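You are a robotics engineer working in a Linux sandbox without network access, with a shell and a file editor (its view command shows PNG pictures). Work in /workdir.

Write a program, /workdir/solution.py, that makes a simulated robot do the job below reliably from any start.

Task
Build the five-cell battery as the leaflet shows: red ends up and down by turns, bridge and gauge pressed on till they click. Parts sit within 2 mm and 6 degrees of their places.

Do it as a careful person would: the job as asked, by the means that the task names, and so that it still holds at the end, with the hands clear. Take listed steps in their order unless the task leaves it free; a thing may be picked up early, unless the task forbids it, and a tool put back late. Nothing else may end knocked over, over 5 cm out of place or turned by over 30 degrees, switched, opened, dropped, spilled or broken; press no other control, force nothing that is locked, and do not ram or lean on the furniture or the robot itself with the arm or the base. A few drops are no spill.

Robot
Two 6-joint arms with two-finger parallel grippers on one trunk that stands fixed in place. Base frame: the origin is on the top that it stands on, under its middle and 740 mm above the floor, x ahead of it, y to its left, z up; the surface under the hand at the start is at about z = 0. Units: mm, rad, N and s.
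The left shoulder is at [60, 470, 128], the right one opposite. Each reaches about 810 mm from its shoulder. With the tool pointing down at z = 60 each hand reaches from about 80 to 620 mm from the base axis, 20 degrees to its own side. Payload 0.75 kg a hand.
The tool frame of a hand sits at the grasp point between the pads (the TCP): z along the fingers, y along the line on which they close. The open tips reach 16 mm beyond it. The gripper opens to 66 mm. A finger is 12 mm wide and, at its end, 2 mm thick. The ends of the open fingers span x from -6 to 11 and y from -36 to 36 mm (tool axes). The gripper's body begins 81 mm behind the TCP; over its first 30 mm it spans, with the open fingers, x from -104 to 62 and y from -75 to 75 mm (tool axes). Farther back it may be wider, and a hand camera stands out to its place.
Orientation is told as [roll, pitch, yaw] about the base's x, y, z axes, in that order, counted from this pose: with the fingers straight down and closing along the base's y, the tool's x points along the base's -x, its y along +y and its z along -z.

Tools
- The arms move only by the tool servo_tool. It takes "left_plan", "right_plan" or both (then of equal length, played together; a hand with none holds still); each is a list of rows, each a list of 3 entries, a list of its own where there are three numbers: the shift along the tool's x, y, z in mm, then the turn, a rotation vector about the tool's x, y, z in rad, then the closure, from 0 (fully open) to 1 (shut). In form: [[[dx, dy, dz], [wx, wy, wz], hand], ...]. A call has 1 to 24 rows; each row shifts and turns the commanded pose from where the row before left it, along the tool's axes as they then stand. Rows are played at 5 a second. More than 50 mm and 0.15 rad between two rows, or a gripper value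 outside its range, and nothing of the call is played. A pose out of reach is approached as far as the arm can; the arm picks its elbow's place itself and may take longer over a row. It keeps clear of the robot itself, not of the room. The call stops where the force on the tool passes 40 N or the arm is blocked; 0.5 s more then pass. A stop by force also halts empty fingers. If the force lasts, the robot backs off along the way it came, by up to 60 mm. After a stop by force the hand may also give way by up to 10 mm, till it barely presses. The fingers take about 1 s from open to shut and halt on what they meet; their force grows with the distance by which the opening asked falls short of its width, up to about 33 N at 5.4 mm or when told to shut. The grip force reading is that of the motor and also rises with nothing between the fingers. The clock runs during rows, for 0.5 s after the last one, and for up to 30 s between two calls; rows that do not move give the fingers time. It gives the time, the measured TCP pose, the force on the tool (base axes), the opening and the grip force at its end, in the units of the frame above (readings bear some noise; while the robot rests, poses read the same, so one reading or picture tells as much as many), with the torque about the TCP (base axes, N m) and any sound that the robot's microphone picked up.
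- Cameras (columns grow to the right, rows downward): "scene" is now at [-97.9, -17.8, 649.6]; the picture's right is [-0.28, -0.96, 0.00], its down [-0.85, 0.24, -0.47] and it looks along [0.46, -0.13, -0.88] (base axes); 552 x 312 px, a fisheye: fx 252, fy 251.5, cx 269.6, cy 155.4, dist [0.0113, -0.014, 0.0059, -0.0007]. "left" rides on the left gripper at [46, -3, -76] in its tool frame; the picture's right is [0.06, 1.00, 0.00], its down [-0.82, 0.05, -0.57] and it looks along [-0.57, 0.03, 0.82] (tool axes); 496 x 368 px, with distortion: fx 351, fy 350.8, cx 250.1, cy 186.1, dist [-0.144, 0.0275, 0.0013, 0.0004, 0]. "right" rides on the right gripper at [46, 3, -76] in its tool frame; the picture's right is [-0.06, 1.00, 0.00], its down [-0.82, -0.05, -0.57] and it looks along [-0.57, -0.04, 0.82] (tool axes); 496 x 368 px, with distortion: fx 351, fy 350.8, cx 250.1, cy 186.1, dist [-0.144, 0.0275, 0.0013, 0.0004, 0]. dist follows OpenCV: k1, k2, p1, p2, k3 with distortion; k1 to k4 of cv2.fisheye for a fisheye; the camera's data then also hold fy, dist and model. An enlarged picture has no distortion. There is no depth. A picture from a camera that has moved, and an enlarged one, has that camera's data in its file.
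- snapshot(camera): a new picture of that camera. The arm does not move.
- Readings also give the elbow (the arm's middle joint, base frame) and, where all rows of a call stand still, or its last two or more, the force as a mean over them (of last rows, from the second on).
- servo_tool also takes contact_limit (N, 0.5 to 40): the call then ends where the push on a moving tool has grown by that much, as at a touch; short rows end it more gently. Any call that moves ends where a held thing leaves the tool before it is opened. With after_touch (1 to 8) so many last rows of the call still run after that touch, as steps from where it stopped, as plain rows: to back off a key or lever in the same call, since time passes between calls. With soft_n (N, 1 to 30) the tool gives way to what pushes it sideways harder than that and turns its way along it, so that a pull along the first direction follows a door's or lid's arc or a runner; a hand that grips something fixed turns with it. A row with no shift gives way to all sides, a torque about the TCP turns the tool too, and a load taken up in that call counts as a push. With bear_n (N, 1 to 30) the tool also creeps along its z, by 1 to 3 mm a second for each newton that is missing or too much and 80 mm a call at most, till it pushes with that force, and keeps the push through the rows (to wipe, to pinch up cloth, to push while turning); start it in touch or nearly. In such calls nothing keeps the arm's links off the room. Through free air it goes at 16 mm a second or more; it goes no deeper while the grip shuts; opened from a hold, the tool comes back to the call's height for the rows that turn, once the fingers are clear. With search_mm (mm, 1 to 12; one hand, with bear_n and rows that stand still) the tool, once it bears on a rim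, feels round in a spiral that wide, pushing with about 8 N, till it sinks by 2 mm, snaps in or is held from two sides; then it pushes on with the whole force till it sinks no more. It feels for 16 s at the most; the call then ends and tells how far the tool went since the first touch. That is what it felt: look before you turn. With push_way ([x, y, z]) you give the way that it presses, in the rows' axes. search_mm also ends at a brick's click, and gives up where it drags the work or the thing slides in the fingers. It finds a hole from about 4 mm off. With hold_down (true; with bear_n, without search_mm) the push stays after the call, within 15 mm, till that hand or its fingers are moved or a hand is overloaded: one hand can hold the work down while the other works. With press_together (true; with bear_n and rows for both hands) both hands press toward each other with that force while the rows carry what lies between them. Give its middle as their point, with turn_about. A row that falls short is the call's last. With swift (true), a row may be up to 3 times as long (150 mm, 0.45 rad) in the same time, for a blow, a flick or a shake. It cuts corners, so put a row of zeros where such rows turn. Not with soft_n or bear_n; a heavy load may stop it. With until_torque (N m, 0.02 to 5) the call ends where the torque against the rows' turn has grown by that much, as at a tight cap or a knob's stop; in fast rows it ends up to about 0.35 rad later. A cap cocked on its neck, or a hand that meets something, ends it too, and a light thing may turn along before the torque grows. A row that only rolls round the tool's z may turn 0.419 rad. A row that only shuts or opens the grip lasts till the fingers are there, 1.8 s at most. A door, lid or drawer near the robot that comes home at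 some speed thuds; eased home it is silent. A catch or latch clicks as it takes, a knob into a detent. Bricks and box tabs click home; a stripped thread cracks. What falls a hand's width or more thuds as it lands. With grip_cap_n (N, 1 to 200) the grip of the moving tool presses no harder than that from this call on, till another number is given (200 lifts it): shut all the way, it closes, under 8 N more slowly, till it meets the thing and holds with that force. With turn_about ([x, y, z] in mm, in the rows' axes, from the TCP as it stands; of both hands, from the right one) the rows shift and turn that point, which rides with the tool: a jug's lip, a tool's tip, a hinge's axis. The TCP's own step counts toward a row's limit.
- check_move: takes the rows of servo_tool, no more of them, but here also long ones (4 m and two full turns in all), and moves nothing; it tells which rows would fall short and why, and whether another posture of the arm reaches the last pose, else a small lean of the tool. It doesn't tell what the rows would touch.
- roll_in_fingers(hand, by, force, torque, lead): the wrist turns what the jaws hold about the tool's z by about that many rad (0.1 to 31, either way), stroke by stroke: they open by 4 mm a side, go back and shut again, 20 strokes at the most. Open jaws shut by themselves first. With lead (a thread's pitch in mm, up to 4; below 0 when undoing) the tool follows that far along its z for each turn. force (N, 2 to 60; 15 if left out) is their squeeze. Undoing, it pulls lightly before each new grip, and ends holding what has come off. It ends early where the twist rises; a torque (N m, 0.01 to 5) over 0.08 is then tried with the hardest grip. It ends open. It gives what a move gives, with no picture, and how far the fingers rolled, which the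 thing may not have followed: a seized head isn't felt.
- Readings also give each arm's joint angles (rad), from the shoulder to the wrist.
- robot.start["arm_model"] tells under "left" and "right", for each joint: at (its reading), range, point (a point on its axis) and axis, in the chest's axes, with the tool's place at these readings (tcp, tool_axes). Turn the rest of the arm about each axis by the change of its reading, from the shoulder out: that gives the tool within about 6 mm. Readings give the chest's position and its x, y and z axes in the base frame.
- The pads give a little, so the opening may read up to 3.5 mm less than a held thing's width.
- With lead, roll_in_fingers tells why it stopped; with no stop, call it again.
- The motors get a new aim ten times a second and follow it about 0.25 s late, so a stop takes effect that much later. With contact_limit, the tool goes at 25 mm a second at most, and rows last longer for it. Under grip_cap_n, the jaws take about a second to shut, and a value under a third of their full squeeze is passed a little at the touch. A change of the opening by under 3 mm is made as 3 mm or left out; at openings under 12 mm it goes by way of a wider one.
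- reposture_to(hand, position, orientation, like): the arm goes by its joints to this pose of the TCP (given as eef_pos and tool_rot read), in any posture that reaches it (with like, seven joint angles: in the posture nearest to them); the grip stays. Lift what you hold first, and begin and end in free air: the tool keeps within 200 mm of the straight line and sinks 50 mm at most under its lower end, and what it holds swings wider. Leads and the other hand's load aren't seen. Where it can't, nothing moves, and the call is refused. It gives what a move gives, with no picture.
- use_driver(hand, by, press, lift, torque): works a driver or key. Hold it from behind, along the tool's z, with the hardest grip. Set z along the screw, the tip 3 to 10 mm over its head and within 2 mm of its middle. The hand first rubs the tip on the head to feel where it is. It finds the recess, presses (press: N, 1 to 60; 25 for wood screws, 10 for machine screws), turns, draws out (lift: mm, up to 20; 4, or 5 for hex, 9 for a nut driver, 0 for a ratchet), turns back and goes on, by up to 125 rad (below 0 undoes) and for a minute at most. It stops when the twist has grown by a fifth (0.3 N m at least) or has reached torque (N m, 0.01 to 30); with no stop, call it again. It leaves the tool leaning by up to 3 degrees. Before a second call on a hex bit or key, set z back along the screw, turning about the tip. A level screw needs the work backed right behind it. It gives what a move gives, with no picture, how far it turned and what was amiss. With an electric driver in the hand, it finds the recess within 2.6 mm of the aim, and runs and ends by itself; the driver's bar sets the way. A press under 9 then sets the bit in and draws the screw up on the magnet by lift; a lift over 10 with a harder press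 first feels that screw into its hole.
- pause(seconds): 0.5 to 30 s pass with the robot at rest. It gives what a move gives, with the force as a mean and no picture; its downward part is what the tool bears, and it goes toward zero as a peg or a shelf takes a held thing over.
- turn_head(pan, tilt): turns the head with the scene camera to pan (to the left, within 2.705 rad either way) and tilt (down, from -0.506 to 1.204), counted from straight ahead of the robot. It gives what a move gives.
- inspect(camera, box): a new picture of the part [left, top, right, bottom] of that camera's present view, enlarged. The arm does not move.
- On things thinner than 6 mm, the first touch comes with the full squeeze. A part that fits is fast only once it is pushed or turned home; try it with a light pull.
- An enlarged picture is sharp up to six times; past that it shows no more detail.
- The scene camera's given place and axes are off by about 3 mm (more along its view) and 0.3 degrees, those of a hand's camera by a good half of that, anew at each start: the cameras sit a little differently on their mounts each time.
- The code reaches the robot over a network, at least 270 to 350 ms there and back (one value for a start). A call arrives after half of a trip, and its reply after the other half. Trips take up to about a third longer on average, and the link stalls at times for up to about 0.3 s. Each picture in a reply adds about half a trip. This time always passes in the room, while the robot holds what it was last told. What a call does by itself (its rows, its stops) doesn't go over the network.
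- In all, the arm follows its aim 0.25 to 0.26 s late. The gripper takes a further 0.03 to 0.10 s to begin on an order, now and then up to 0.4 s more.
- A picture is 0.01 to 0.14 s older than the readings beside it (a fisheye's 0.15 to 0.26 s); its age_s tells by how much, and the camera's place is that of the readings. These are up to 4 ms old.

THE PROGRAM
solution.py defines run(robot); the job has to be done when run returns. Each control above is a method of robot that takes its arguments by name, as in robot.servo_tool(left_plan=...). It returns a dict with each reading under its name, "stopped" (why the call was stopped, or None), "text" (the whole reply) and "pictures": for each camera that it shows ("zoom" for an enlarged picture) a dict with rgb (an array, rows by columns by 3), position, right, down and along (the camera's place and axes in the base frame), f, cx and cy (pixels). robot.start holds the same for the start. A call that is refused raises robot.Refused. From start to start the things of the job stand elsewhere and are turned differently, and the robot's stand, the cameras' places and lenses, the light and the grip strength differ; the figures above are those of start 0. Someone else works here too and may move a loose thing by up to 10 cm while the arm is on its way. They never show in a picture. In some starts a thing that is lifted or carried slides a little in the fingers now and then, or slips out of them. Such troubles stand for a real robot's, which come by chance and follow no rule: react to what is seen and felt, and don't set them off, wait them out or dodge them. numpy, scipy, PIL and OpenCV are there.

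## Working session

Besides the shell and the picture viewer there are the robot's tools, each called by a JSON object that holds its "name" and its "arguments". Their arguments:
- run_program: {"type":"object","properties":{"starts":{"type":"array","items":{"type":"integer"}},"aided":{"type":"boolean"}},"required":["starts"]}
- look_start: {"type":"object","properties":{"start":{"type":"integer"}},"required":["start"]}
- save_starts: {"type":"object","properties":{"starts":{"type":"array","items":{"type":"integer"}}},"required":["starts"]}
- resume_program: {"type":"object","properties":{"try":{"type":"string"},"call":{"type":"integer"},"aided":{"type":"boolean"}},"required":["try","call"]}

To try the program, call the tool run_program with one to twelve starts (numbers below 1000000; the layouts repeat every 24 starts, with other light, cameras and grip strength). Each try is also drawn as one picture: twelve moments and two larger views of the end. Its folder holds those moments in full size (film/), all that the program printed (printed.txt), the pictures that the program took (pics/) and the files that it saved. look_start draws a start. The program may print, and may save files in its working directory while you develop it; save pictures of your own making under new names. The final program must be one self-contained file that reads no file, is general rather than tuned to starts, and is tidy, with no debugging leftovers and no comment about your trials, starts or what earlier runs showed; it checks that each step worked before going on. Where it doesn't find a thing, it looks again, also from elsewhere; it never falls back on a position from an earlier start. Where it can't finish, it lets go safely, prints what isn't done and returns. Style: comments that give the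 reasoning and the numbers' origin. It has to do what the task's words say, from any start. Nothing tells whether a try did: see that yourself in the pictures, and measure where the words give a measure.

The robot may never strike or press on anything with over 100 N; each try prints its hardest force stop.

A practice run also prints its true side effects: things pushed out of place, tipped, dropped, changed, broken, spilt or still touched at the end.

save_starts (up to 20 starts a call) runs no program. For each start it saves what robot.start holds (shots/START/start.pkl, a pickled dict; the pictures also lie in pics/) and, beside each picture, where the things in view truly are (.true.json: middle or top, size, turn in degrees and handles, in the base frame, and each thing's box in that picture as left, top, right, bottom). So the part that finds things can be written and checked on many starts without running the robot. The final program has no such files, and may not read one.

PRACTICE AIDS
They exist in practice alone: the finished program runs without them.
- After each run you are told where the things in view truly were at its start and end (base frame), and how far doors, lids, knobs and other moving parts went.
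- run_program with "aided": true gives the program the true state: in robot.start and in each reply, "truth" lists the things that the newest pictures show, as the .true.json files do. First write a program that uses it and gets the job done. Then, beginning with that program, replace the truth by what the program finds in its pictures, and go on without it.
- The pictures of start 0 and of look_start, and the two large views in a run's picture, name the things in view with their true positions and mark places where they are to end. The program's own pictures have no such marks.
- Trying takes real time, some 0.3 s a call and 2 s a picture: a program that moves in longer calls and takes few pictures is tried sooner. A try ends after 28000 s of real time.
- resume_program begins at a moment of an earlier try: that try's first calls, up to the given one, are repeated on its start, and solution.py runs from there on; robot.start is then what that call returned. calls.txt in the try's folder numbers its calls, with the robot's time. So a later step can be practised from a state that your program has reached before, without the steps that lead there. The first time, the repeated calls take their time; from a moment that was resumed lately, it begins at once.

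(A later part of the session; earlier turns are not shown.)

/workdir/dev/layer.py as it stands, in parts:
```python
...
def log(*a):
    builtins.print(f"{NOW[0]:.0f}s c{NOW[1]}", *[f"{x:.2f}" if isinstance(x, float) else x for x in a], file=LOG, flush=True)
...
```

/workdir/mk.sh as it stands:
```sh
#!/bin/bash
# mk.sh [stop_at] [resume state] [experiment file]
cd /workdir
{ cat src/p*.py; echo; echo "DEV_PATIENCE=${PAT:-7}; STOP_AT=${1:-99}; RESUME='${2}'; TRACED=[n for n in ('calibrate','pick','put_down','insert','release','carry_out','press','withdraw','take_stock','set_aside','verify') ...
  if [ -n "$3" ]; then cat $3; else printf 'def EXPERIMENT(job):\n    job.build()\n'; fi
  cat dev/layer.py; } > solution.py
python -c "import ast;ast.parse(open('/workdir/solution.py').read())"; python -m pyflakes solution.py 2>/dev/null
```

```bash
cd /workdir; cat src/p4*.py src/p8*.py; ./mk.sh
```

```text
# ---------------------------------------------------------------- vision

# The paints' colours under white light, the table's taken as 1.
PALETTE = np.array([(1, 1, 1), (.25, .25, .27), (1.2, .62, .12), (.55, .35, .85), (1.1, .22, .2), (.22, .52, .27),
                    (1.05, .85, .55), (.7, .7, .72), (.95, .95, .95), (1.25, 1.18, 1.08)])
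SEEN_AS = np.array([TABLE, BLACK, ORANGE, PURPLE, RED, GREEN, WOOD, TABLE, TABLE, TABLE])
Edges = namedtuple("Edges", "points pixels normals before beyond")
Fit = namedtuple("Fit", "pose information quality")
GOOD, FAIR = 0.8, 0.55              # merits: a true fit in plain view is over the first, a false one under the second
SCATTER = np.random.default_rng(0).normal(size=(40, 6))     # where a poor fit begins again, in sigmas


class Picture:
    """An enlarged picture, which is free of distortion, with its colours balanced on the table's.

    Its paints are named on a grid of samples, `pitch` pixels apart.
    """

    def __init__(self, data, white, pitch=3):
        self.f, self.centre = data["f"], np.array([data["cx"], data["cy"]])
        self.pose, self.rgb, self.pitch = camera_pose(data), data["rgb"], pitch
        self.size = np.array(self.rgb.shape[1::-1])
        self.soft = cv2.GaussianBlur(self.rgb.astype(np.float32), (0, 0), 0.8) / np.float32(white)
        self.paints = name_paints(self.soft[::pitch, ::pitch].copy())
        self.samples = np.indices(self.paints.shape)[::-1].reshape(2, -1).T * pitch
        self.hidden = np.zeros(self.paints.shape, np.uint8)

    def hide(self, corners):
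        """Mark what lies behind a convex piece of the robot."""
        if (corners[:, 2] > 5).sum() > 2:
            outline = cv2.convexHull(np.int32(self.pixels(corners[corners[:, 2] > 5]) / self.pitch * 16))
            cv2.fillConvexPoly(self.hidden, outline, 1, shift=4)

    def pixels(self, points):
        return points[..., :2] / np.maximum(points[..., 2:], 1) * self.f + self.centre

    def rays(self, pixels):
        return np.c_[(pixels - self.centre) / self.f, np.ones(len(pixels))]

    def shows(self, pixels):
        inside = ((pixels > 4) & (pixels < self.size - 5)).all(1)
        column, row = np.clip(pixels / self.pitch + 0.5, 0, np.array(self.hidden.shape[::-1]) - 1).astype(int).T
        return inside & (self.hidden[row, column] == 0)


def name_paints(colours):
    """The likeliest paint of each pixel. Orange turns pink in a glare."""
    hue, saturation, value = cv2.split(cv2.cvtColor(colours, cv2.COLOR_RGB2HSV))
    tinted = (saturation > 0.2) & (saturation * value > 0.06)
    return np.select([tinted & ((hue < 13) | (hue > 330)),
                      tinted & (hue < 48) & (saturation > np.interp(hue, (20, 32), (0.3, 0.7))),
                      tinted & (hue < 56) & (value > 0.3),
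                      tinted & (hue >= 56) & (hue < 175),
                      tinted & (hue > 245),
                      value < 0.5],
                     [RED, ORANGE, WOOD, GREEN, PURPLE, BLACK], TABLE)


def camera_pose(data):
    axes = np.array([data["right"], data["down"], data["along"]]).T
    return frame(Rotation.from_matrix(axes).as_matrix(), data["position"])


def cast(bodies, rays):
    """Depth, paint, face and body that each ray meets first; bodies are (kind, pose in the camera)."""
    depth = np.full(len(rays), np.inf)
    paint, face, body = np.zeros(len(rays), int), np.zeros(len(rays), int), np.full(len(rays), -1)
    unit = rays / np.linalg.norm(rays, axis=1)[:, None]
    for n, (kind, pose) in enumerate(bodies):
        middle = apply(pose, kind.middle)
        near = np.flatnonzero(middle @ middle - (unit @ middle) ** 2 < kind.radius ** 2)
        eye, own = inv(pose)[:3, 3], (rays[near] @ pose[:3, :3]).T + 1e-12
        for k, prism in enumerate(kind.prisms if len(near) else ()):
            distance, side = prism.hit(eye, own)
            first = distance < depth[near]
            met = near[first]
            depth[met], paint[met], body[met] = distance[first], prism.paint, n
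            face[met] = (n * 64 + k + 1) * 64 + side[first]
    return depth, paint, face, body


def sketch(picture, bodies):
    """The paint that each sample should show, and the number of the body there."""
    _, paint, _, body = cast(bodies, picture.rays(picture.samples))
    return SEEN_AS[paint].reshape(picture.paints.shape), body.reshape(picture.paints.shape)


def grown(mask, by):
    return cv2.dilate(np.uint8(mask), np.ones((2 * by + 1,) * 2)) > 0


def unexplained(picture, bodies):
    """The samples that show neither the robot nor the paint of one of these bodies."""
    paint, body = sketch(picture, bodies)
    free = picture.hidden == 0
    for colour in range(BLACK, GREY):
        free &= ~(grown(paint == colour, 1) & (picture.paints == colour))
    for n, (kind, _) in enumerate(bodies):
        if kind is LEAFLET:         # its many small drawings are not in the model
            free &= body != n
    return free


def misses(picture, kind):
    """How much each sample speaks against the body's being there; a foreign paint may just lie on top of it."""
    return np.where(np.isin(picture.paints, [TABLE, WOOD, *kind.colours]), 1, 0.25)


def agreement(picture, bodies):
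    """For each colour of the first body, how many samples agree with the picture and how many bear on it."""
    kind = bodies[0][0]
    paint, body = sketch(picture, bodies)
    shown, counts = picture.hidden == 0, []
    near = grown((body == 0) & (paint != TABLE), 3) & shown
    for colour in kind.colours:
        due, seen = (body == 0) & (paint == colour) & shown, picture.paints == colour
        lacking = misses(picture, kind)[due & ~grown(seen, 1)].sum()
        counts.append(((due & seen).sum(), lacking + (near & seen & ~grown(paint == colour, 1)).sum()))
    return np.array(counts)[:, 0], np.sum(counts, 1) + 1


def likeness(picture, bodies, pose):
    """The share of agreement at this pose. Each colour counts by the root of its area, so that a small one has its say."""
    hits, total = agreement(picture, [(bodies[0][0], pose)] + bodies[1:])
    return (hits / np.sqrt(total)).sum() / np.sqrt(total).sum()


def mistaken(picture, bodies, pose):
    """Whether the colours speak clearly for the first body's lying the other way round."""
    return any(likeness(picture, bodies, pose @ turned) > likeness(picture, bodies, pose) + 0.1
               for turned in LOOK_ALIKES.get(bodies[0][0], ()))


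def slide(picture, free, kind, pose, doubt):
    """Move a body across the picture, as far as `doubt` allows, to where its paints match best; with the score."""
    paint = sketch(picture, [(kind, pose)])[0]
    own = paint != TABLE
    if not own.any():
        return 0, pose
    layers = [(grown(own, 2) & ~own, -0.5 * np.isin(picture.paints, kind.colours))]
    layers += [(paint == colour, np.where(picture.paints == colour, 1, -misses(picture, kind))) for colour in kind.colours]
    score = sum(fftconvolve(np.float32(votes * free), np.float32(mask[::-1, ::-1])) for mask, votes in layers)
    moves = (np.indices(score.shape).reshape(2, -1).T - own.shape + 1)[:, ::-1] * picture.pitch
    ray = picture.rays(picture.samples[own.ravel()].mean(0)[None])
    middle = apply(inv(pose), ray * apply(pose, kind.middle)[2])
    jacobian = slopes(picture, pose, middle[[0, 0]], np.eye(2))
    firmness = np.linalg.inv(jacobian @ doubt @ jacobian.T)
    best = np.argmax(score.ravel() - 1e6 * ((moves @ firmness * moves).sum(1) > 16))      # within four sigmas
    return score.flat[best], pose @ step(doubt @ jacobian.T @ firmness @ moves[best])


def visible_edges(picture, bodies):
    """The edge points of the first body that show, with no other edge within 2.5 px to confuse them."""
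    kind, pose = bodies[0]
    edges = kind.edges(inv(pose)[:3, 3])
    points = apply(pose, edges[:, :3])
    pixels = picture.pixels(points)
    along = picture.pixels(apply(pose, edges[:, :3] + 0.1 * edges[:, 3:])) - pixels
    length = np.hypot(*along.T) + 1e-9
    normals = along[:, ::-1] * [-1, 1] / length[:, None]
    keep = np.flatnonzero(picture.shows(pixels) & (points[:, 2] > 20) & (length * points[:, 2] > 0.02 * picture.f))
    keep = keep[cast(bodies, picture.rays(pixels[keep]))[0] > points[keep, 2] - 0.3]
    probes = np.vstack([pixels[keep] + s * normals[keep] for s in (-2.5, -0.3, 0.3, 2.5)])
    _, paint, face, _ = (result.reshape(4, -1) for result in cast(bodies, picture.rays(probes)))
    plain = (paint[0] == paint[1]) & (paint[2] == paint[3]) & (face[1] != face[2])
    plain &= (paint[1] != paint[2]) | ((face[0] == face[1]) & (face[2] == face[3]))
    keep = keep[plain]
    return Edges(edges[keep, :3], pixels[keep], normals[keep], paint[1, plain], paint[2, plain])


def find_edges(picture, edges, reach):
    """How far along its normal each edge point really lies, and how distinct it is there (0 to 1)."""
    way = np.arange(-reach - 2, reach + 2.1, 0.5)
    lines = edges.pixels[:, None] + way[None, :, None] * edges.normals[:, None]
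    aside = (edges.normals[:, ::-1] * [-1.5, 1.5])[:, None]
    colour = sum(cv2.remap(picture.soft, np.float32(lines + k * aside), None, cv2.INTER_LINEAR,
                           borderMode=cv2.BORDER_REPLICATE) for k in (-1, 0, 1)) / 3
    change, way = colour[:, 2:] - colour[:, :-2], way[1:-1]
    strength = np.linalg.norm(change, axis=2)
    # Between two paints that differ clearly, the colour has to change the right way.
    expected = PALETTE[edges.beyond] - PALETTE[edges.before]
    contrast = np.linalg.norm(expected, axis=1)[:, None]
    strength[(contrast > 0.4) & (np.einsum("nkc,nc->nk", change, expected) < 0.2 * contrast * strength)] = 0
    peak = (strength[:, 1:-1] >= strength[:, :-2]) & (strength[:, 1:-1] > strength[:, 2:])
    score = peak * np.sqrt(strength[:, 1:-1]) * np.exp(-0.5 * (way[1:-1] / (0.6 * reach)) ** 2)
    best, rows = score.argmax(1) + 1, np.arange(len(score))
    a, b, c = (strength[rows, best + k] for k in (-1, 0, 1))
    weight = np.clip((b - 0.02) / 0.09, 0, 1) * (score.max(1) > 0)      # the grain reaches 0.02
    return (way[best] + 0.25 * (a - c) / np.minimum(a - 2 * b + c, -1e-6)) * (weight > 0), weight


def slopes(picture, pose, points, normals):
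    """Pixels that each point moves along its normal per unit of the body's twist."""
    seen = apply(pose, points)
    pull = np.c_[normals, -(normals * seen[:, :2]).sum(1) / seen[:, 2]] * picture.f / seen[:, 2:] @ pose[:3, :3]
    return np.c_[pull, np.cross(points, pull)]


def fit_edges(picture, bodies, start, doubt, widest):
    """Fit the first body to the picture, from `start`; its listed pose is the prior, `doubt` its covariance.

    The quality is the share of its edges, by their contrast, that then lie within 1.2 px or 0.4 mm of a real one.
    """
    (kind, prior), pose, firmness = bodies[0], start, np.linalg.inv(doubt)
    for reach in np.geomspace(widest, 3, 4):
        edges = visible_edges(picture, [(kind, pose)] + bodies[1:])
        if len(edges.points) < 12:
            return None
        offset, weight = find_edges(picture, edges, reach)
        jacobian = slopes(picture, pose, edges.points, edges.normals)
        so_far, x = twist(inv(prior) @ pose), np.zeros(6)
        for scale in reach / np.arange(1, 6):
            # Errors run alike along an edge, so each point counts as no better than half the reach.
            trust = weight / (1 + ((offset - jacobian @ x) / scale) ** 2) ** 2 / (reach / 2) ** 2
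            information = jacobian.T @ (jacobian * trust[:, None])
            x = np.linalg.solve(information + firmness, jacobian.T @ (trust * offset) - firmness @ so_far)
        pose = pose @ step(x)
    clear = np.clip(np.linalg.norm(PALETTE[edges.beyond] - PALETTE[edges.before], axis=1) / 0.4, 0.1, 1)
    met = (abs(offset - jacobian @ x) < max(1.2, 0.4 * picture.f / pose[2, 3])) & (weight > 0.1)
    return Fit(pose, information, clear[met].sum() / (clear.sum() + 2))


def rated_fit(picture, bodies, start, doubt, widest):
    """An edge fit, after its merit: 1 where all its edges and all its colours agree with the picture."""
    fit = fit_edges(picture, bodies, start, doubt, widest)
    if fit is None:
        return 0, None
    colours = likeness(picture, bodies, fit.pose)
    if bodies[0][0] is HOLDER:      # a glare turns its black as light as the table, and it has edges enough
        colours = max(colours, fit.quality)
    return (fit.quality + colours) / 2, fit


def best_fit(picture, bodies, doubt, widest):
    """Fit the first body from its listed pose and, while that comes out poor, from elsewhere within `doubt`."""
    kind, prior = bodies[0]

    def starts():
        free, pose = unexplained(picture, bodies[1:]), prior
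        for _ in range(2):
            pose = slide(picture, free, kind, pose, doubt)[1]
        yield pose
        yield from (prior @ step(jump) for jump in SCATTER @ np.linalg.cholesky(doubt).T)

    merit, fit = rated_fit(picture, bodies, prior, doubt, widest)
    tried = [picture.pixels(apply(prior, kind.corners))]
    for start in starts() if merit < GOOD else ():
        corners = picture.pixels(apply(start, kind.corners))
        if merit < GOOD and abs(corners - tried).max((1, 2)).min() > 8:      # a fit reaches that far by itself
            tried.append(corners)
            merit, fit = max((merit, fit), rated_fit(picture, bodies, start, doubt, 10), key=first)
    moved = twist(inv(prior) @ fit.pose) if fit else np.zeros(6)
    return merit * (moved @ np.linalg.solve(doubt, moved) < 50), fit


def model_error(pose, points):
    """The covariance that no fit of these edge points gets below, as models and edges are off by 0.15 to 0.3 mm.

    The distance is told by the size alone, so it is the worse the smaller the part that shows.
    """
    x, y, z = middle = apply(pose, points.mean(0))
    distance = np.linalg.norm(middle)
    sight = inv(pose) @ turn(z=np.arctan2(y, x)) @ turn(y=np.arccos(z / distance)) @ shift(z=distance)
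    size = np.linalg.norm(apply(inv(sight), points)[:, :2].std(0))
    return spread([0.15, 0.15, 0.3 * distance / size, 0.25 / size, 0.25 / size, 0.15 / size], sight)


# ---------------------------------------------------------------- planning

Grip = namedtuple("Grip", "pose width")         # the tool's pose in the part's frame, and the part's width there
PAD = 2.5, 16                       # x of the fingers' middle and z of their tips, in the tool's frame
BACK_OFF = 45                       # from a grip to the pose from which it is looked at
STEEPEST = np.radians(57)           # a flatter tool has its camera on the table
REGRIP = 3                          # the cost of putting a part down on the way; a plain grip in the open costs 0.2


def grips(points, width, bite, angles, across=np.eye(4)):
    """Grips that close along the part's y (turned by `across`) at these points, with the tips `bite` beyond them.

    The angles, in degrees about the closing line, count from a hand that comes down the part's z.
    """
    return [Grip(shift(*point) @ across @ turn(y=np.radians(angle)) @ DOWN @ turn(z=half) @ shift(-PAD[0], 0, bite - PAD[1]), width)
            for point, angle, half in product(points, angles, (0, np.pi))]


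LENGTHWISE, EDGEWISE = turn(z=np.pi / 2), turn(x=np.pi / 2)
GRIPS = {
    # Only the top 6.5 mm of the card, its ends and a gap of 18 mm in its middle are free of chips.
    CARD: (grips([(0, 0, 14.5)], 1.6, 5, (0, 20, -20, 35, -35))
           + grips([(23, 0, 15.5)], 1.6, 3.5, (30,)) + grips([(-23, 0, 15.5)], 1.6, 3.5, (-30,))),
    # A tip that leans on a lying cell clears the table by 2 mm.
    CELL: (grips([(0, 0, 20)], 18, 4, (0, 15, 37, 45, 53, 90)) + grips([(0, 0, -20)], 18, 4, (180, 165, 143, 135, 127, 90))
           + grips([(0, 0, 0)], 18, 4, (90, 70, 110)) + grips([(0, 0, 27), (0, 0, -27)], 18, 4, (90,))),
    SPACER: grips([(x, 0, 0) for x in (0, -24, 24)], 28, 2.5, (0,)),
    BRIDGE: grips([(x, 0, 0) for x in (0, -24, 24)], 32, 4.5, (0,)),
    # The gauge's lowest 5.2 mm go into the socket.
    GAUGE: (grips([(0, 0, 3)], 17.8, 3.5, (0,)) + grips([(0, 0, 3)], 34, 3.5, (0,), LENGTHWISE)
            + grips([(0, 0, 3)], 17.8, 2, (20, 37)) + grips([(0, 0, 3)], 34, 2, (20, 37, 50), LENGTHWISE)
            + grips([(0, 0, 0)], 17.8, 2.5, (20, 45, 90, 135, 160, 180))
            + grips([(0, 0, 0)], 34, 2.5, (20, 45, 70, 90, 110, 135, 160, 180), LENGTHWISE)
            + grips([(0, 0, 0)], 17.4, 2.5, (0, 25, -25, 45, -45), EDGEWISE))}
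# The turns that leave a part as it was.
SYMMETRIES = {kind: np.array([turn(z=angle) for angle in circle(count)])
              for kind, count in ((CARD, 1), (CELL, 24), (SPACER, 2), (BRIDGE, 1), (GAUGE, 2))}
# The gauge is so small and light that the pads turn it square to them from this far off, in rad.
SKEWS = {GAUGE: (0, 0.2, -0.2, 0.4, -0.4)}


def hull_points():
    """Points on the hand, the side of the finger that each belongs to, and the radius that closes the gaps between them."""
    pieces = [(piece, side, 10 if k else 4) for side in (1, -1) for k, piece in enumerate(finger(side, 0))]
    pieces += [(piece, 0, 15) for piece in HAND]
    rows = np.array([(*point, side, (gap - 4) / 2) for piece, side, gap in pieces for point in studded(piece, gap)])
    return rows[:, :3], rows[:, 3:4] * (0, 0.5, 0), rows[:, 4]


HULL, HULL_SIDES, HULL_RADII = hull_points()


def room(points, radii, obstacles, enough):
    """The least gap between these balls and the obstacles, which are (kind, pose)."""
    gap = enough
    for kind, pose in obstacles:
        own = (points - pose[:3, 3]) @ pose[:3, :3]
        near = (abs(own - kind.middle) - kind.half).max(1) - radii < gap
        if near.any():
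            gap = min(gap, (kind.distance(own[near]) - radii[near]).min())
    return gap


def off_limits(tool, enough):
    """About how far the hand is from the zone round the arm's base which the robot keeps it out of, however shut it is."""
    return room(apply(tool, HULL + WIDE * HULL_SIDES), 0 * HULL_RADII, [(KEEP_OUT, np.eye(4))], enough)


def clearance(joints, opening, obstacles, enough, load=np.zeros((0, 3))):
    """The room round the forearm, the hand and the points of its load.

    All is taken 2 mm higher than it is, since a fingertip that just clears a top is in no danger.
    """
    frames = links(joints)
    points = np.vstack([np.linspace(frames[2][:3, 3], frames[4][:3, 3], 8), apply(frames[5], np.vstack([HULL + opening * HULL_SIDES, load]))])
    points[:, 2] += 2
    radii = np.r_[[48] * 8, HULL_RADII, np.zeros(len(load))]
    # The zone round the base is known to about 10 mm; within that, the robot itself is asked.
    return min(room(points, radii, obstacles, enough), (points[:, 2] - radii).min(), off_limits(frames[5], enough) + 12)


def strain(tools):
    """What poses of the tool cost by themselves: by their lean, and by joints near their ends."""
    lean, slant = np.arccos(np.clip(-tools[..., 2, 2], -1, 1)), tools[..., 2, 1]
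    joints = joints_for(np.array([tools, tools @ shift(z=-BACK_OFF), lifted(tools, 35)]))
    spare = spare_turn(joints)
    cost = 2 * lean ** 2 + 8 * slant ** 2 + np.exp(-abs(spare[0]) / 0.12).sum(-1) + 0.03 * joints[0, ..., 5] ** 2
    # The fingers have to close about level.
    return np.where((lean < STEEPEST) & (abs(slant) < 0.45) & (spare.min((0, -1)) > 0), cost, np.inf)


def tightness(tool, width, obstacles):
    """What it costs that the open hand comes near other things, at a grip and on its way there."""
    gap = min(clearance(joints_for(tool @ shift(z=-back)), width + 5, obstacles, 10) + back / 12 for back in (0, 12, 28, BACK_OFF))
    return np.inf if gap < -1.5 else 6 * (np.exp(-gap / 2.5) - np.exp(-4))


def stopovers(kind, obstacles):
    """The poses in which a part can be put down, at the two freest spots in front of the robot."""
    spots = grid((140, 320), (-330, 0), 20, 9)
    merit = np.array([room(spot[None], np.zeros(1), obstacles, 90) for spot in spots]) - 0.05 * np.linalg.norm(spots - (200, -200, 9), axis=1)
    best = spots[merit.argmax()]
    second = spots[np.argmax(merit - 1e3 * (np.linalg.norm(spots - best, axis=1) < 70))]
    return [resting(kind, rest, x, y, yaw, 0) for x, y, _ in (best, second) for rest, odds in kind.rests if odds == 1
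            for yaw in circle(1 if kind is CELL and abs(rest[2, 2]) > 0.5 else 12)]


def skewed(pose, angle):
    """The pose of a thing after it has turned on the spot."""
    return frame(turn(z=angle)[:3, :3] @ pose[:3, :3], pose[:3, 3])


Move = namedtuple("Move", "cost skew grip target final")


def best_move(kind, pose, goal, obstacles, reluctance, held=None):
    """The first move of the cheapest way for a part to its goal, maybe by stopovers, where it is gripped anew.

    `held` is the grip that the part is in already. With no goal, any stopover will do. The dear checks, of
    tightness and of the caller's `reluctance` to have the tool at a pose, are made only on ways that look best.
    """
    options, symmetries = GRIPS[kind] + [held] * bool(held), SYMMETRIES[kind]
    skews = (0,) if held else SKEWS.get(kind, (0,))
    stops = stopovers(kind, obstacles) if goal is None or kind is not CARD else []      # the card would fall over
    places = np.array([skewed(pose, skew) for skew in skews] + stops + [goal] * (goal is not None))[:, None] @ symmetries
    tools = places[:, None] @ np.array([grip.pose for grip in options])[:, None]
    cost = strain(tools) + 0.1                          # by place, grip and symmetry
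    unchecked, sources = np.ones(cost.shape, bool), len(skews)
    ends = np.arange(sources, len(places)) if goal is None else np.array([len(places) - 1])
    weight = np.where(np.isin(np.arange(len(places)), ends), 2, 1)       # the last placing has to be the surest
    cost *= weight[:, None, None]
    # A grip far from the middle lets a part swing.
    swing = np.array([0.03 * np.linalg.norm(apply(grip.pose, (PAD[0], 0, 12))[:2]) for grip in options])
    cost[:sources] += 8 * np.abs(skews)[:, None, None] + swing[:, None]
    if held:
        cost[0], cost[0, -1], unchecked[0] = np.inf, 0, False
    while True:
        least = cost.min(2)
        takes = least + np.where(np.arange(len(options)) < len(GRIPS[kind]), 0, np.inf)
        takes[0] = least[0]
        carries = takes[:, None] + least[None] + REGRIP     # from, to, grip
        carries[:, :sources] = np.inf
        totals, before, _ = dijkstra(carries.min(2), indices=range(sources), return_predecessors=True, min_only=True)
        way = [ends[totals[ends].argmin()]]
        if np.isinf(totals[way[0]]):
            return Move(np.inf, 0, None, None, False)
        while way[0] >= sources:
            way.insert(0, before[way[0]])
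        stances = [(place, grip, cost[place, grip].argmin())
                   for leg in zip(way, way[1:]) for grip in [carries[leg].argmin()] for place in leg]
        doubtful = [stance for stance in stances if unchecked[stance]]
        if not doubtful:
            (source, grip, symmetry), (place, _, turned) = stances[:2]
            grip = Grip(symmetries[symmetry] @ options[grip].pose, options[grip].width)
            return Move(totals[way[-1]], skews[source], grip, places[place, turned], len(way) == 2 and goal is not None)
        for stance in doubtful:
            extra = tightness(tools[stance], options[stance[1]].width, obstacles)
            cost[stance] += weight[stance[0]] * (extra + reluctance(tools[stance]) if np.isfinite(extra) else extra)
            unchecked[stance] = False
```

{"name": "run_program", "arguments": {"starts": [7,13,8,11]}}

```text
start 7: the program ran to its end; ended at 596 s after 389 calls; force stops 0; side effects: none; picture: runs/020_start7/film.png
truly, at the start (base frame, mm): cell holder middle [272.0, -172.0, 39.0], turned -145.0 degrees; green protection card middle [234.0, -366.0, 25.0], turned -92.0 degrees; purple lithium cell middle [258.0, 10.0, 39.0], turned -90.0 degrees; purple lithium cell middle [258.0, 60.0, 39.0], turned -90.0 degrees; purple lithium cell middle [314.0, -15.0, 39.0], turned -90.0 degrees; purple lithium cell middle [314.0, 35.0, 39.0], turned -90.0 degrees; purple lithium cell middle [258.0, -40.0, 39.0], turned -90.0 degrees; orange cell spacer middle [295.0, -407.0, 11.0], turned -92.0 degrees; orange contact bridge middle [358.0, -409.0, 18.0], turned -92.0 degrees; charge gauge module middle [204.0, -507.0, 12.0], turned 101.0 degrees; cell rack board middle [286.0, 10.0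, 11.0], turned -90.0 degrees; battery leaflet middle [544.0, -115.0, 133.0], turned -100.0 degrees; pack parts board middle [300.0, -408.0, 10.0], turned -92.0 degrees; blue workshop t-shirt middle [328.0, 307.0, 44.0], its own corners (two of the hem, then the upper outer ends) [[422.0, 316.0, 4.0], [318.0, 288.0, 2.0], [409.0, 436.0, 12.0], [397.0, 248.0, 1.0]], the middle of its top edge [218.0, 340.0, 4.0], 12% lying open
truly, at the end (base frame, mm): cell holder middle [274.0, -171.0, 39.0], turned -145.0 degrees; green protection card middle [262.0, -152.0, 25.0], turned -145.0 degrees; purple lithium cell middle [239.0, -205.0, 39.0], turned -115.0 degrees; purple lithium cell middle [298.0, -164.0, 39.0], turned -131.0 degrees; purple lithium cell middle [279.0, -178.0, 39.0], turned -100.0 degrees; purple lithium cell middle [259.0, -192.0, 39.0], turned -115.0 degrees; purple lithium cell middle [319.0, -151.0, 39.0], turned -115.0 degrees; orange cell spacer middle [279.0, -178.0, 53.0], turned -145.0 degrees; orange contact bridge middle [279.0, -178.0, 83.0], turned -145.0 degrees; charge gauge module middle [279.0, -178.0, 94.0], turned -146.0 degrees; blue workshop t-shirt middle [328.0, 307.0, 44.0], its own corners (two of the hem, then the upper outer ends) [[422.0, 316.0, 4.0], [318.0, 288.0, 2.0], [409.0, 436.0, 12.0], [397.0, 248.0, 1.0]], the middle of its top edge [218.0, 340.0, 4.0], 12% lying open; pack parts board middle [299.0, -407.0, 10.0], turned -92.0 degrees; yellow test lead middle [305.0, 739.0, 3.0]; lamp test box middle [485.0, 735.0, 48.0], turned -90.0 degrees; blue test lead middle [230.0, 739.0, 3.0]
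491s Taking stock anew: the gauge is not where it was.

start 13: the program ran to its end; ended at 861 s after 559 calls; force stops 0; side effects: none; picture: runs/020_start13/film.png
truly, at the start (base frame, mm): cell holder middle [292.0, -199.0, 39.0], turned -6.0 degrees; green protection card middle [222.0, -360.0, 25.0], turned -88.0 degrees; purple lithium cell middle [229.0, -6.0, 15.0], turned 5.0 degrees; purple lithium cell middle [261.0, 49.0, 39.0], turned -87.0 degrees; purple lithium cell middle [320.0, -23.0, 39.0], turned -87.0 degrees; purple lithium cell middle [318.0, 27.0, 39.0], turned -87.0 degrees; purple lithium cell middle [244.0, -75.0, 15.0], turned -146.0 degrees; orange cell spacer middle [285.0, -399.0, 11.0], turned -88.0 degrees; orange contact bridge middle [348.0, -397.0, 18.0], turned -88.0 degrees; charge gauge module middle [227.0, -470.0, 15.0], turned -114.0 degrees; cell rack board middle [291.0, 0.0, 11.0], turned -87.0 degrees; pack parts board middle [290.0, -399.0, 10.0], turned -88.0 degrees; battery leaflet middle [546.0, -163.0, 133.0], turned -83.0 degrees; blue workshop t-shirt middle [328.0, 307.0, 44.0], its own corners (two of the hem, then the upper outer ends) [[422.0, 316.0, 4.0], [318.0, 288.0, 2.0], [409.0, 436.0, 12.0], [397.0, 248.0, 1.0]], the middle of its top edge [218.0, 340.0, 4.0], 12% lying open
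truly, at the end (base frame, mm): cell holder middle [291.0, -199.0, 39.0], turned -6.0 degrees; green protection card middle [289.0, -222.0, 25.0], turned -6.0 degrees; purple lithium cell middle [316.0, -194.0, 39.0], turned -170.0 degrees; purple lithium cell middle [244.0, -186.0, 39.0], turned -154.0 degrees; purple lithium cell middle [268.0, -189.0, 39.0], turned -153.0 degrees; purple lithium cell middle [292.0, -191.0, 39.0], turned 13.0 degrees; orange cell spacer middle [292.0, -191.0, 53.0], turned 174.0 degrees; orange contact bridge middle [292.0, -191.0, 83.0], turned -6.0 degrees; charge gauge module middle [292.0, -191.0, 94.0], turned -6.0 degrees; blue workshop t-shirt middle [328.0, 307.0, 44.0], its own corners (two of the hem, then the upper outer ends) [[422.0, 316.0, 4.0], [318.0, 288.0, 2.0], [409.0, 436.0, 12.0], [397.0, 248.0, 1.0]], the middle of its top edge [218.0, 340.0, 4.0], 12% lying open; pack parts board middle [286.0, -398.0, 10.0], turned -89.0 degrees; yellow test lead middle [305.0, 739.0, 3.0]; lamp test box middle [485.0, 735.0, 48.0], turned -90.0 degrees; blue test lead middle [230.0, 739.0, 3.0]; battery leaflet middle [546.0, -163.0, 133.0], turned -83.0 degrees
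234s Taking stock anew: the cell has shifted too far in the fingers.
542s Taking stock anew: not all is in its place after a cell, red end down, in socket 2.
684s Taking stock anew: not all is in its place after the spacer.

start 8: the program ran to its end; ended at 731 s after 577 calls; force stops 0; side effects: none; picture: runs/020_start8/film.png
truly, at the start (base frame, mm): cell holder middle [306.0, -229.0, 39.0], turned -178.0 degrees; green protection card middle [218.0, -429.0, 25.0], turned -90.0 degrees; purple lithium cell middle [261.0, -37.0, 39.0], turned -94.0 degrees; purple lithium cell middle [264.0, 13.0, 39.0], turned -94.0 degrees; purple lithium cell middle [315.0, -66.0, 39.0], turned -94.0 degrees; purple lithium cell middle [318.0, -16.0, 39.0], turned -94.0 degrees; purple lithium cell middle [286.0, -113.0, 15.0], turned 174.0 degrees; orange cell spacer middle [280.0, -468.0, 11.0], turned -90.0 degrees; orange contact bridge middle [337.0, -413.0, 18.0], turned 89.0 degrees; charge gauge module middle [221.0, -519.0, 15.0], turned -90.0 degrees; blue workshop t-shirt middle [328.0, 258.0, 44.0], its own corners (two of the hem, then the upper outer ends) [[422.0, 266.0, 4.0], [318.0, 238.0, 2.0], [408.0, 386.0, 12.0], [397.0, 198.0, 1.0]], the middle of its top edge [217.0, 290.0, 4.0], 12% lying open; lamp test box middle [485.0, 685.0, 48.0], turned -90.0 degrees; yellow test lead middle [305.0, 689.0, 3.0]; blue test lead middle [230.0, 689.0, 3.0]; pack parts board middle [285.0, -468.0, 10.0], turned -90.0 degrees; yellow banana plug middle [325.0, 790.0, 6.0], turned -1.0 degrees
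truly, at the end (base frame, mm): cell holder middle [309.0, -230.0, 39.0], turned -178.0 degrees; green protection card middle [308.0, -207.0, 25.0], turned -178.0 degrees; purple lithium cell middle [358.0, -235.0, 39.0], turned -151.0 degrees; purple lithium cell middle [334.0, -236.0, 39.0], turned -147.0 degrees; orange cell spacer middle [309.0, -238.0, 53.0], turned 2.0 degrees; orange contact bridge middle [309.0, -238.0, 83.0], turned -178.0 degrees; charge gauge module middle [309.0, -238.0, 94.0], turned 2.0 degrees; pack parts board middle [285.0, -469.0, 10.0], turned -90.0 degrees; blue workshop t-shirt middle [328.0, 258.0, 44.0], its own corners (two of the hem, then the upper outer ends) [[422.0, 266.0, 4.0], [318.0, 238.0, 2.0], [408.0, 386.0, 12.0], [397.0, 198.0, 1.0]], the middle of its top edge [217.0, 290.0, 4.0], 12% lying open; lamp test box middle [485.0, 685.0, 48.0], turned -90.0 degrees; yellow test lead middle [305.0, 689.0, 3.0]; blue test lead middle [230.0, 689.0, 3.0]; yellow banana plug middle [325.0, 790.0, 6.0], turned -1.0 degrees; yellow banana plug middle [285.0, 790.0, 6.0], turned -2.0 degrees; blue banana plug middle [250.0, 790.0, 6.0], turned -176.0 degrees; blue banana plug middle [210.0, 790.0, 6.0], turned -38.0 degrees
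58s Taking stock anew: no grip reaches the card.
70s Taking stock anew: no grip reaches the card.
88s Taking stock anew: no grip reaches the card.
130s Taking stock anew: no grip reaches the card.
142s Taking stock anew: no grip reaches the card.

start 11: the program ran to its end; ended at 782 s after 547 calls; force stops 0; side effects: none; picture: runs/020_start11/film.png
truly, at the start (base frame, mm): cell holder middle [276.0, -176.0, 39.0], turned 8.0 degrees; green protection card middle [233.0, -365.0, 25.0], turned -90.0 degrees; purple lithium cell middle [232.0, 18.0, 15.0], turned -12.0 degrees; purple lithium cell middle [262.0, 60.0, 39.0], turned -90.0 degrees; purple lithium cell middle [317.0, -88.0, 13.0], turned 24.0 degrees; purple lithium cell middle [318.0, 35.0, 39.0], turned -90.0 degrees; purple lithium cell middle [294.0, -134.0, 9.0], turned -82.0 degrees; orange cell spacer middle [295.0, -405.0, 11.0], turned -90.0 degrees; orange contact bridge middle [397.0, -406.0, 16.0], turned -96.0 degrees; charge gauge module middle [205.0, -503.0, 11.0], turned -57.0 degrees; blue workshop t-shirt middle [328.0, 307.0, 44.0], its own corners (two of the hem, then the upper outer ends) [[422.0, 316.0, 4.0], [318.0, 288.0, 2.0], [409.0, 436.0, 12.0], [397.0, 248.0, 1.0]], the middle of its top edge [218.0, 340.0, 4.0], 12% lying open; battery leaflet middle [552.0, -226.0, 133.0], turned -91.0 degrees; pack parts board middle [300.0, -405.0, 10.0], turned -90.0 degrees; lamp test box middle [485.0, 735.0, 48.0], turned -90.0 degrees; yellow test lead middle [305.0, 739.0, 3.0]; blue test lead middle [230.0, 739.0, 3.0]
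truly, at the end (base frame, mm): cell holder middle [255.0, -181.0, 39.0], turned 5.0 degrees; orange cell spacer middle [254.0, -172.0, 53.0], turned -175.0 degrees; orange contact bridge middle [254.0, -173.0, 83.0], turned 5.0 degrees; charge gauge module middle [254.0, -173.0, 94.0], turned 5.0 degrees; pack parts board middle [299.0, -405.0, 10.0], turned -90.0 degrees; blue workshop t-shirt middle [328.0, 307.0, 44.0], its own corners (two of the hem, then the upper outer ends) [[422.0, 316.0, 4.0], [318.0, 288.0, 2.0], [409.0, 436.0, 12.0], [397.0, 248.0, 1.0]], the middle of its top edge [218.0, 340.0, 4.0], 12% lying open; lamp test box middle [485.0, 735.0, 48.0], turned -90.0 degrees; yellow test lead middle [305.0, 739.0, 3.0]; battery leaflet middle [552.0, -226.0, 133.0], turned -91.0 degrees; blue test lead middle [230.0, 739.0, 3.0]
417s Taking stock anew: stopped in row 16 (right hand): the arm was blocked (upper arm on something outside); the commanded pose is now the measured one.
647s Taking stock anew: not all is in its place after the spacer.
```

```bash
cd /workdir; cat > ov.sh <<'E'
#!/bin/bash
for r in "$@"; do echo "== $r"; grep -E "DO (pick|put_down|press|set_aside|calibrate)|TROUBLE|NOTE height [0-9-]" runs/$r/log.txt | sed 's/ up\[[^]]*\]//; s/skew.*dir//; s/NOTE height \([^ ]*\).*/h \1/; s/DO //; s/ c[0-9]* / /; s/  */ /g; s/Taking stock anew//' | cut -c1-90 | tr '\n' ';'; echo; done
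E
chmod +x ov.sh; ./ov.sh 020_start7 020_start13 020_start8 020_start11; grep -n -B25 -A6 "upper arm" runs/020_start11/log.txt | cut -c1-220 | head -60
```

```text
== 020_start7
4s calibrate;60s pick card@[ 233. -365. 26.] cost 3.4 [ 0. 0. -1.];111s h 1.77;116s pick cell@[256. -41. 38.] cost 3.3 [-0. -0. -1.];158s h 0.57;163s pick cell@[312. -16. 38.] cost 3.3 [ 0. -0. -1.];210s h 0.67;215s pick cell@[256. 9. 38.] cost 3.3 [-0. -0. -1.];263s h 0.38;268s pick cell@[257. 59. 38.] cost 3.6 [0. 0. 1.];316s h 1.47;321s pick cell@[312. 33. 38.] cost 3.6 [-0. 0. 1.];368s h 1.50;373s pick spacer@[ 293. -410. 11.] cost 5.0 [ 0. 0. -1.];421s h 1.70;426s pick bridge@[ 356. -411. 13.] cost 4.4 [ 0. 0. -1.];469s h 1.09;483s pick gauge@[ 199. -510. 14.] cost 6.9 [ 0. 0.34 -0.94];491s TROUBLE : the gauge is not where it was.;500s pick gauge@[ 203. -511. 12.] cost 7.8 [ 0. 0.34 -0.94];549s h 3.26;566s press the gauge;
== 020_start13
4s calibrate;64s pick card@[ 218. -355. 26.] cost 3.5 [ 0. 0. -1.];102s h 19.48;123s h 2.96;128s pick cell@[314. -21. 38.] cost 3.4 [-0. 0. -1.];172s h 2.13;177s pick cell@[238. -71. 15.] cost 10.1 [-0.4 -0.69 -0.6 ];223s h 18.28;234s h 18.65;234s TROUBLE : the cell has shifted too far in the fingers.;245s put_down @[140. -90. 9.];271s pick cell@[140. -89. 9.] cost 7.7 [-0.3 -0.52 -0.8 ];323s h 0.03;328s pick cell@[223. -4. 15.] cost 12.8 [ 0.26 -0.97 -0. ];352s put_down @[140. -90. 9.];370s pick cell@[142. -89. 9.] cost 8.1 [ 0.16 -0.58 -0.8 ];406s h 18.07;419s h 18.73;429s h 19.08;437s h 20.04;450s h 17.51;461s h 20.05;485s h -0.32;490s pick cell@[312. 28. 38.] cost 3.6 [0. 0. 1.];538s h 2.72;542s TROUBLE : not all is in its place after a cell, red end down, in socket 2.;554s pick cell@[255. 51. 38.] cost 3.6 [-0. -0. 1.];600s h 19.60;623s h 2.30;628s pick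 spacer@[ 274. -395. 11.] cost 5.2 [-0. 0. -1.];679s h 0.39;684s TROUBLE : not all is in its place after the spacer.;707s pick bridge@[ 334. -394. 13.] cost 4.4 [ 0. 0. -1.];754s h 0.36;766s pick gauge@[ 213. -467. 14.] cost 4.8 [-0. -0. -1.];801s h 4.35;814s h 6.29;828s h 4.78;842s h 3.21;
== 020_start8
1s calibrate;58s TROUBLE : no grip reaches the card.;70s TROUBLE : no grip reaches the card.;88s TROUBLE : no grip reaches the card.;106s calibrate;130s TROUBLE : no grip reaches the card.;142s TROUBLE : no grip reaches the card.;161s pick card@[ 215. -428. 25.] cost 16.5 [ 0.57 0. -0.82];227s h 0.52;232s pick cell@[312. -67. 38.] cost 3.3 [ 0. 0. -1.];278s h 0.36;282s pick cell@[258. -37. 38.] cost 3.3 [-0. 0. -1.];328s h 0.21;333s pick cell@[ 283. -113. 16.] cost 8.4 [-0. -0.8 -0.6];386s h 0.90;390s pick cell@[317. -17. 38.] cost 3.5 [0. 0. 1.];447s h 0.94;452s pick cell@[263. 11. 38.] cost 3.5 [-0. -0. 1.];507s h 1.41;512s pick spacer@[ 275. -469. 11.] cost 4.7 [ 0. 0. -1.];567s h 1.18;572s pick bridge@[ 333. -414. 13.] cost 4.2 [ 0. 0. -1.];615s h 2.00;625s pick gauge@[ 217. -520. 15.] cost 4.8 [-0. -0. -1.];668s h 4.85;689s h 4.95;710s h 2.08;
== 020_start11
1s calibrate;53s pick card@[ 232. -362. 26.] cost 3.5 [ 0. 0. -1.];100s h 0.73;105s pick cell@[ 291. -133. 9.] cost 16.6 [-0.26 -0.97 -0. ];128s put_down @[140. -90. 9.];148s pick cell@[142. -93. 9.] cost 7.8 [-0.16 -0.58 -0.8 ];221s h 0.26;226s pick cell@[315. -86. 13.] cost 11.7 [-0. -1. -0.];258s put_down @[140. -90. 9.];283s pick cell@[142. -89. 9.] cost 7.7 [-0. -0.6 -0.8];335s h -0.20;340s pick cell@[229. 19. 16.] cost 13.0 [-0.5 -0.87 -0. ];365s put_down @[140. -90. 9.];391s pick cell@[139. -86. 9.] cost 7.7 [-0.3 -0.52 -0.8 ];417s TROUBLE : stopped in row 16 (right hand): the arm was blocked (upper arm on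 something;448s h 17.81;468s h 1.52;473s pick cell@[316. 36. 38.] cost 3.7 [-0. -0. 1.];525s h 6.79;530s pick cell@[260. 61. 38.] cost 3.7 [0. 0. 1.];581s h 1.67;586s pick spacer@[ 291. -404. 11.] cost 4.9 [ 0. 0. -1.];642s h 1.03;647s TROUBLE : not all is in its place after the spacer.;665s pick bridge@[ 393. -405. 10.] cost 4.6 [ 0. 0. -1.];717s h 1.20;728s pick gauge@[ 201. -502. 12.] cost 9.6 [-0. -0.6 -0.8];764s h 0.91;
220-358s c280     follow n2 at [219.   1.  45.] err [-0.2  0.7  0.4] dq [ 1  0 -1 -2 -1  4] F [0.8, 3.4, -0.5] w 24.90
221-360s c281     follow n5 at [225.  -2.  28.] err [ 1.4 -0.9  0.1] dq [-3  1 -2  0  5  0] F [0.7, 1.7, 1.5] w 24.90
222-362s c282     follow n2 at [224.  -2.  27.] err [ 0.8 -0.6 -0.2] dq [-2  1 -1  0  3 -5] F [1.2, 2.0, 0.1] w 24.90
223-365s c284     follow n4 at [223.  -2.  56.] err [-0.7 -0.4 -6.4] dq [ 0 12  1  3 -3 -7] F [-0.4, 0.1, -3.1] w 17.10
224-365s c292 DO put_down @[140. -90.   9.] up[-0.87 -0.5   0.  ]
225-379s c294     follow n24 at [165. -74.  56.] err [0.4 0.2 0.9] dq [ 1 -2  0 -6 -1  5] F [-0.7, -2.9, -0.9] w 17.10
226-379s c295   #79 head cell True m0.97 q0.94 n1 moved [ 1.3  2.5 -0.2] [-1.9  1.6  0. ] sig [2.4 3.7 3. ]
227-379s c296   #80 hand cell True m0.99 q0.98 n1 moved [-0.5 -1.2 -0. ] [ 0.9 -0.1  0.1] sig [1.2 2.2 1.6]
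228-382s c297     follow n5 at [163. -75.  27.] err [-0.   0.1 -0. ] dq [ -2   3  -4   5   6 -10] F [0.1, 1.3, 0.9] w 17.10
229-383s c298     follow n2 at [163. -75.  24.] err [-0.2 -0.6 -0.6] dq [ 1 -2  6 -3 -6  5] F [0.0, 0.1, 0.6] w 17.10
230-384s c299     follow n2 at [162. -74.  23.] err [-0.3  0.8  0.8] dq [ 2 -1 -1 -2 -1  3] F [-0.9, -3.5, -0.1] w 17.10
231-386s c300     follow n2 at [163. -74.  21.] err [-0.2  0.9  1.7] dq [ 1 -4  0 -1 -1  2] F [-0.3, 1.8, 5.5] w 16.80
232-386s c300 DO release
233-387s c301     follow n2 at [163. -74.  21.] err [ 0.   0.1 -0. ] dq [0 0 0 0 0 0] F [-0.5, 0.5, 2.1] w 16.80
234-391s c303     follow n5 at [160. -74.  64.] err [-1.5  0.8 -2.1] dq [ 4  4  1  1 -5  2] F [-0.8, -1.1, -2.4] w 24.90
235-391s c304   #81 hand cell True m0.96 q0.91 n2 moved [-3.1  1.7 -0.8] [-2.1  1.  -0. ] sig [2.7 1.8 3.1]
236-391s c304 DO pick cell@[139. -86.   9.] up[-0.87 -0.5   0.03] cost 7.7 skew 0 w18 at [-1. -2. 17.] dir [-0.3  -0.52 -0.8 ]
237-401s c306     follow n34 at [  83. -115.   45.] err [ 1.7 -2.3 -2.8] dq [-5  1  6  4 -7 -8] F [0.5, -3.3, 1.2] w 30.00
238-401s c307   #82 hand cell True m0.96 q0.93 n1 moved [0.9 0.4 1.7] [ 1.5 -1.2 -0. ] sig [3.1 3.4 3.2]
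239-404s c308     follow n4 at [  99. -103.   31.] err [0.2 0.  1.3] dq [ 0 -3  0  1  3 -2] F [-0.4, -3.1, 1.3] w 30.00
240-404s c309   #83 hand cell True m0.98 q0.97 n1 moved [0.2 0.3 1.5] [ 0.3 -0.2  0. ] sig [0.5 0.7 2.1]
241-406s c310     follow n2 at [  98. -103.   29.] err [-0.4  0.4  0.1] dq [ 1  0 -1  0  0  6] F [0.3, 1.0, 1.0] w 30.00
242-408s c311     follow n5 at [112. -97.  18.] err [ 0.8 -0.1  0.2] dq [-2  0  0  1  0 -1] F [0.1, -2.0, 1.0] w 30.00
243-411s c313     follow n4 at [112. -96.  52.] err [-0.1 -0.5 -1.6] dq [  0   4  -2   7  -1 -10] F [0.5, -1.0, -2.7] w 16.80
244-411s c313 DO insert a cell, red end up, in socket 5 @[ 319. -162.   39.] up[-0. -0.  1.]
245:417s c314 TEXT servo_tool ['the right upper arm leant on something, up to 45 N', 'hardest press of base, trunk or arm so far: 43 N', 'stopped in row 16 (right hand): the arm was blocked (upper arm on something outsid
246-417s c314     follow n30 at [ 203. -207.  188.] err [-107.3  -47.5   73.4] dq [ 364 -547  368 -221   58 1833] F [0.5, 1.2, -0.9] w 16.80
247:417s c314 TROUBLE Taking stock anew: stopped in row 16 (right hand): the arm was blocked (upper arm on something outside); the commanded pose is now the measured one.
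248-417s c314 STATE c314 after call 314
249-417s c314 DO withdraw
250:423s c315 TEXT servo_tool ['the right upper arm leant on something, up to 6 N', 'hardest press of base, trunk or arm so far: 43 N']
251-423s c315     follow n21 at [ 305. -479.  260.] err [ 1.7  3.6 -0.8] dq [ -2  -1   3  21 -11 -11] F [-1.4, 0.6, -1.8] w 16.80
252-423s c315 DO take_stock
253-423s c316   #84 head leaflet True m0.85 q0.73 n1 moved [ 0.8 -0.5 -1.1] [-1.  -0.1  0. ] sig [3.4 1.6 3.4]
254-423s c317   #85 head parts board True m0.93 q0.86 n1 moved [-0.5 -1.8  1.1] [-0.2 -0.   0.1] sig [3.1 3.1 1.1]
255-423s c318   #86 head rack True m0.91 q0.86 n1 moved [ 0.1 -1.7  2.8] [-0.3  0.  -0. ] sig [3.  3.1 1. ]
256-423s c319   #87 head holder True m0.90 q0.81 n1 moved [ 0.9 -0.5 -1.4] [-0.  -0.1  0.2] sig [3.1 3.  0.9]
```

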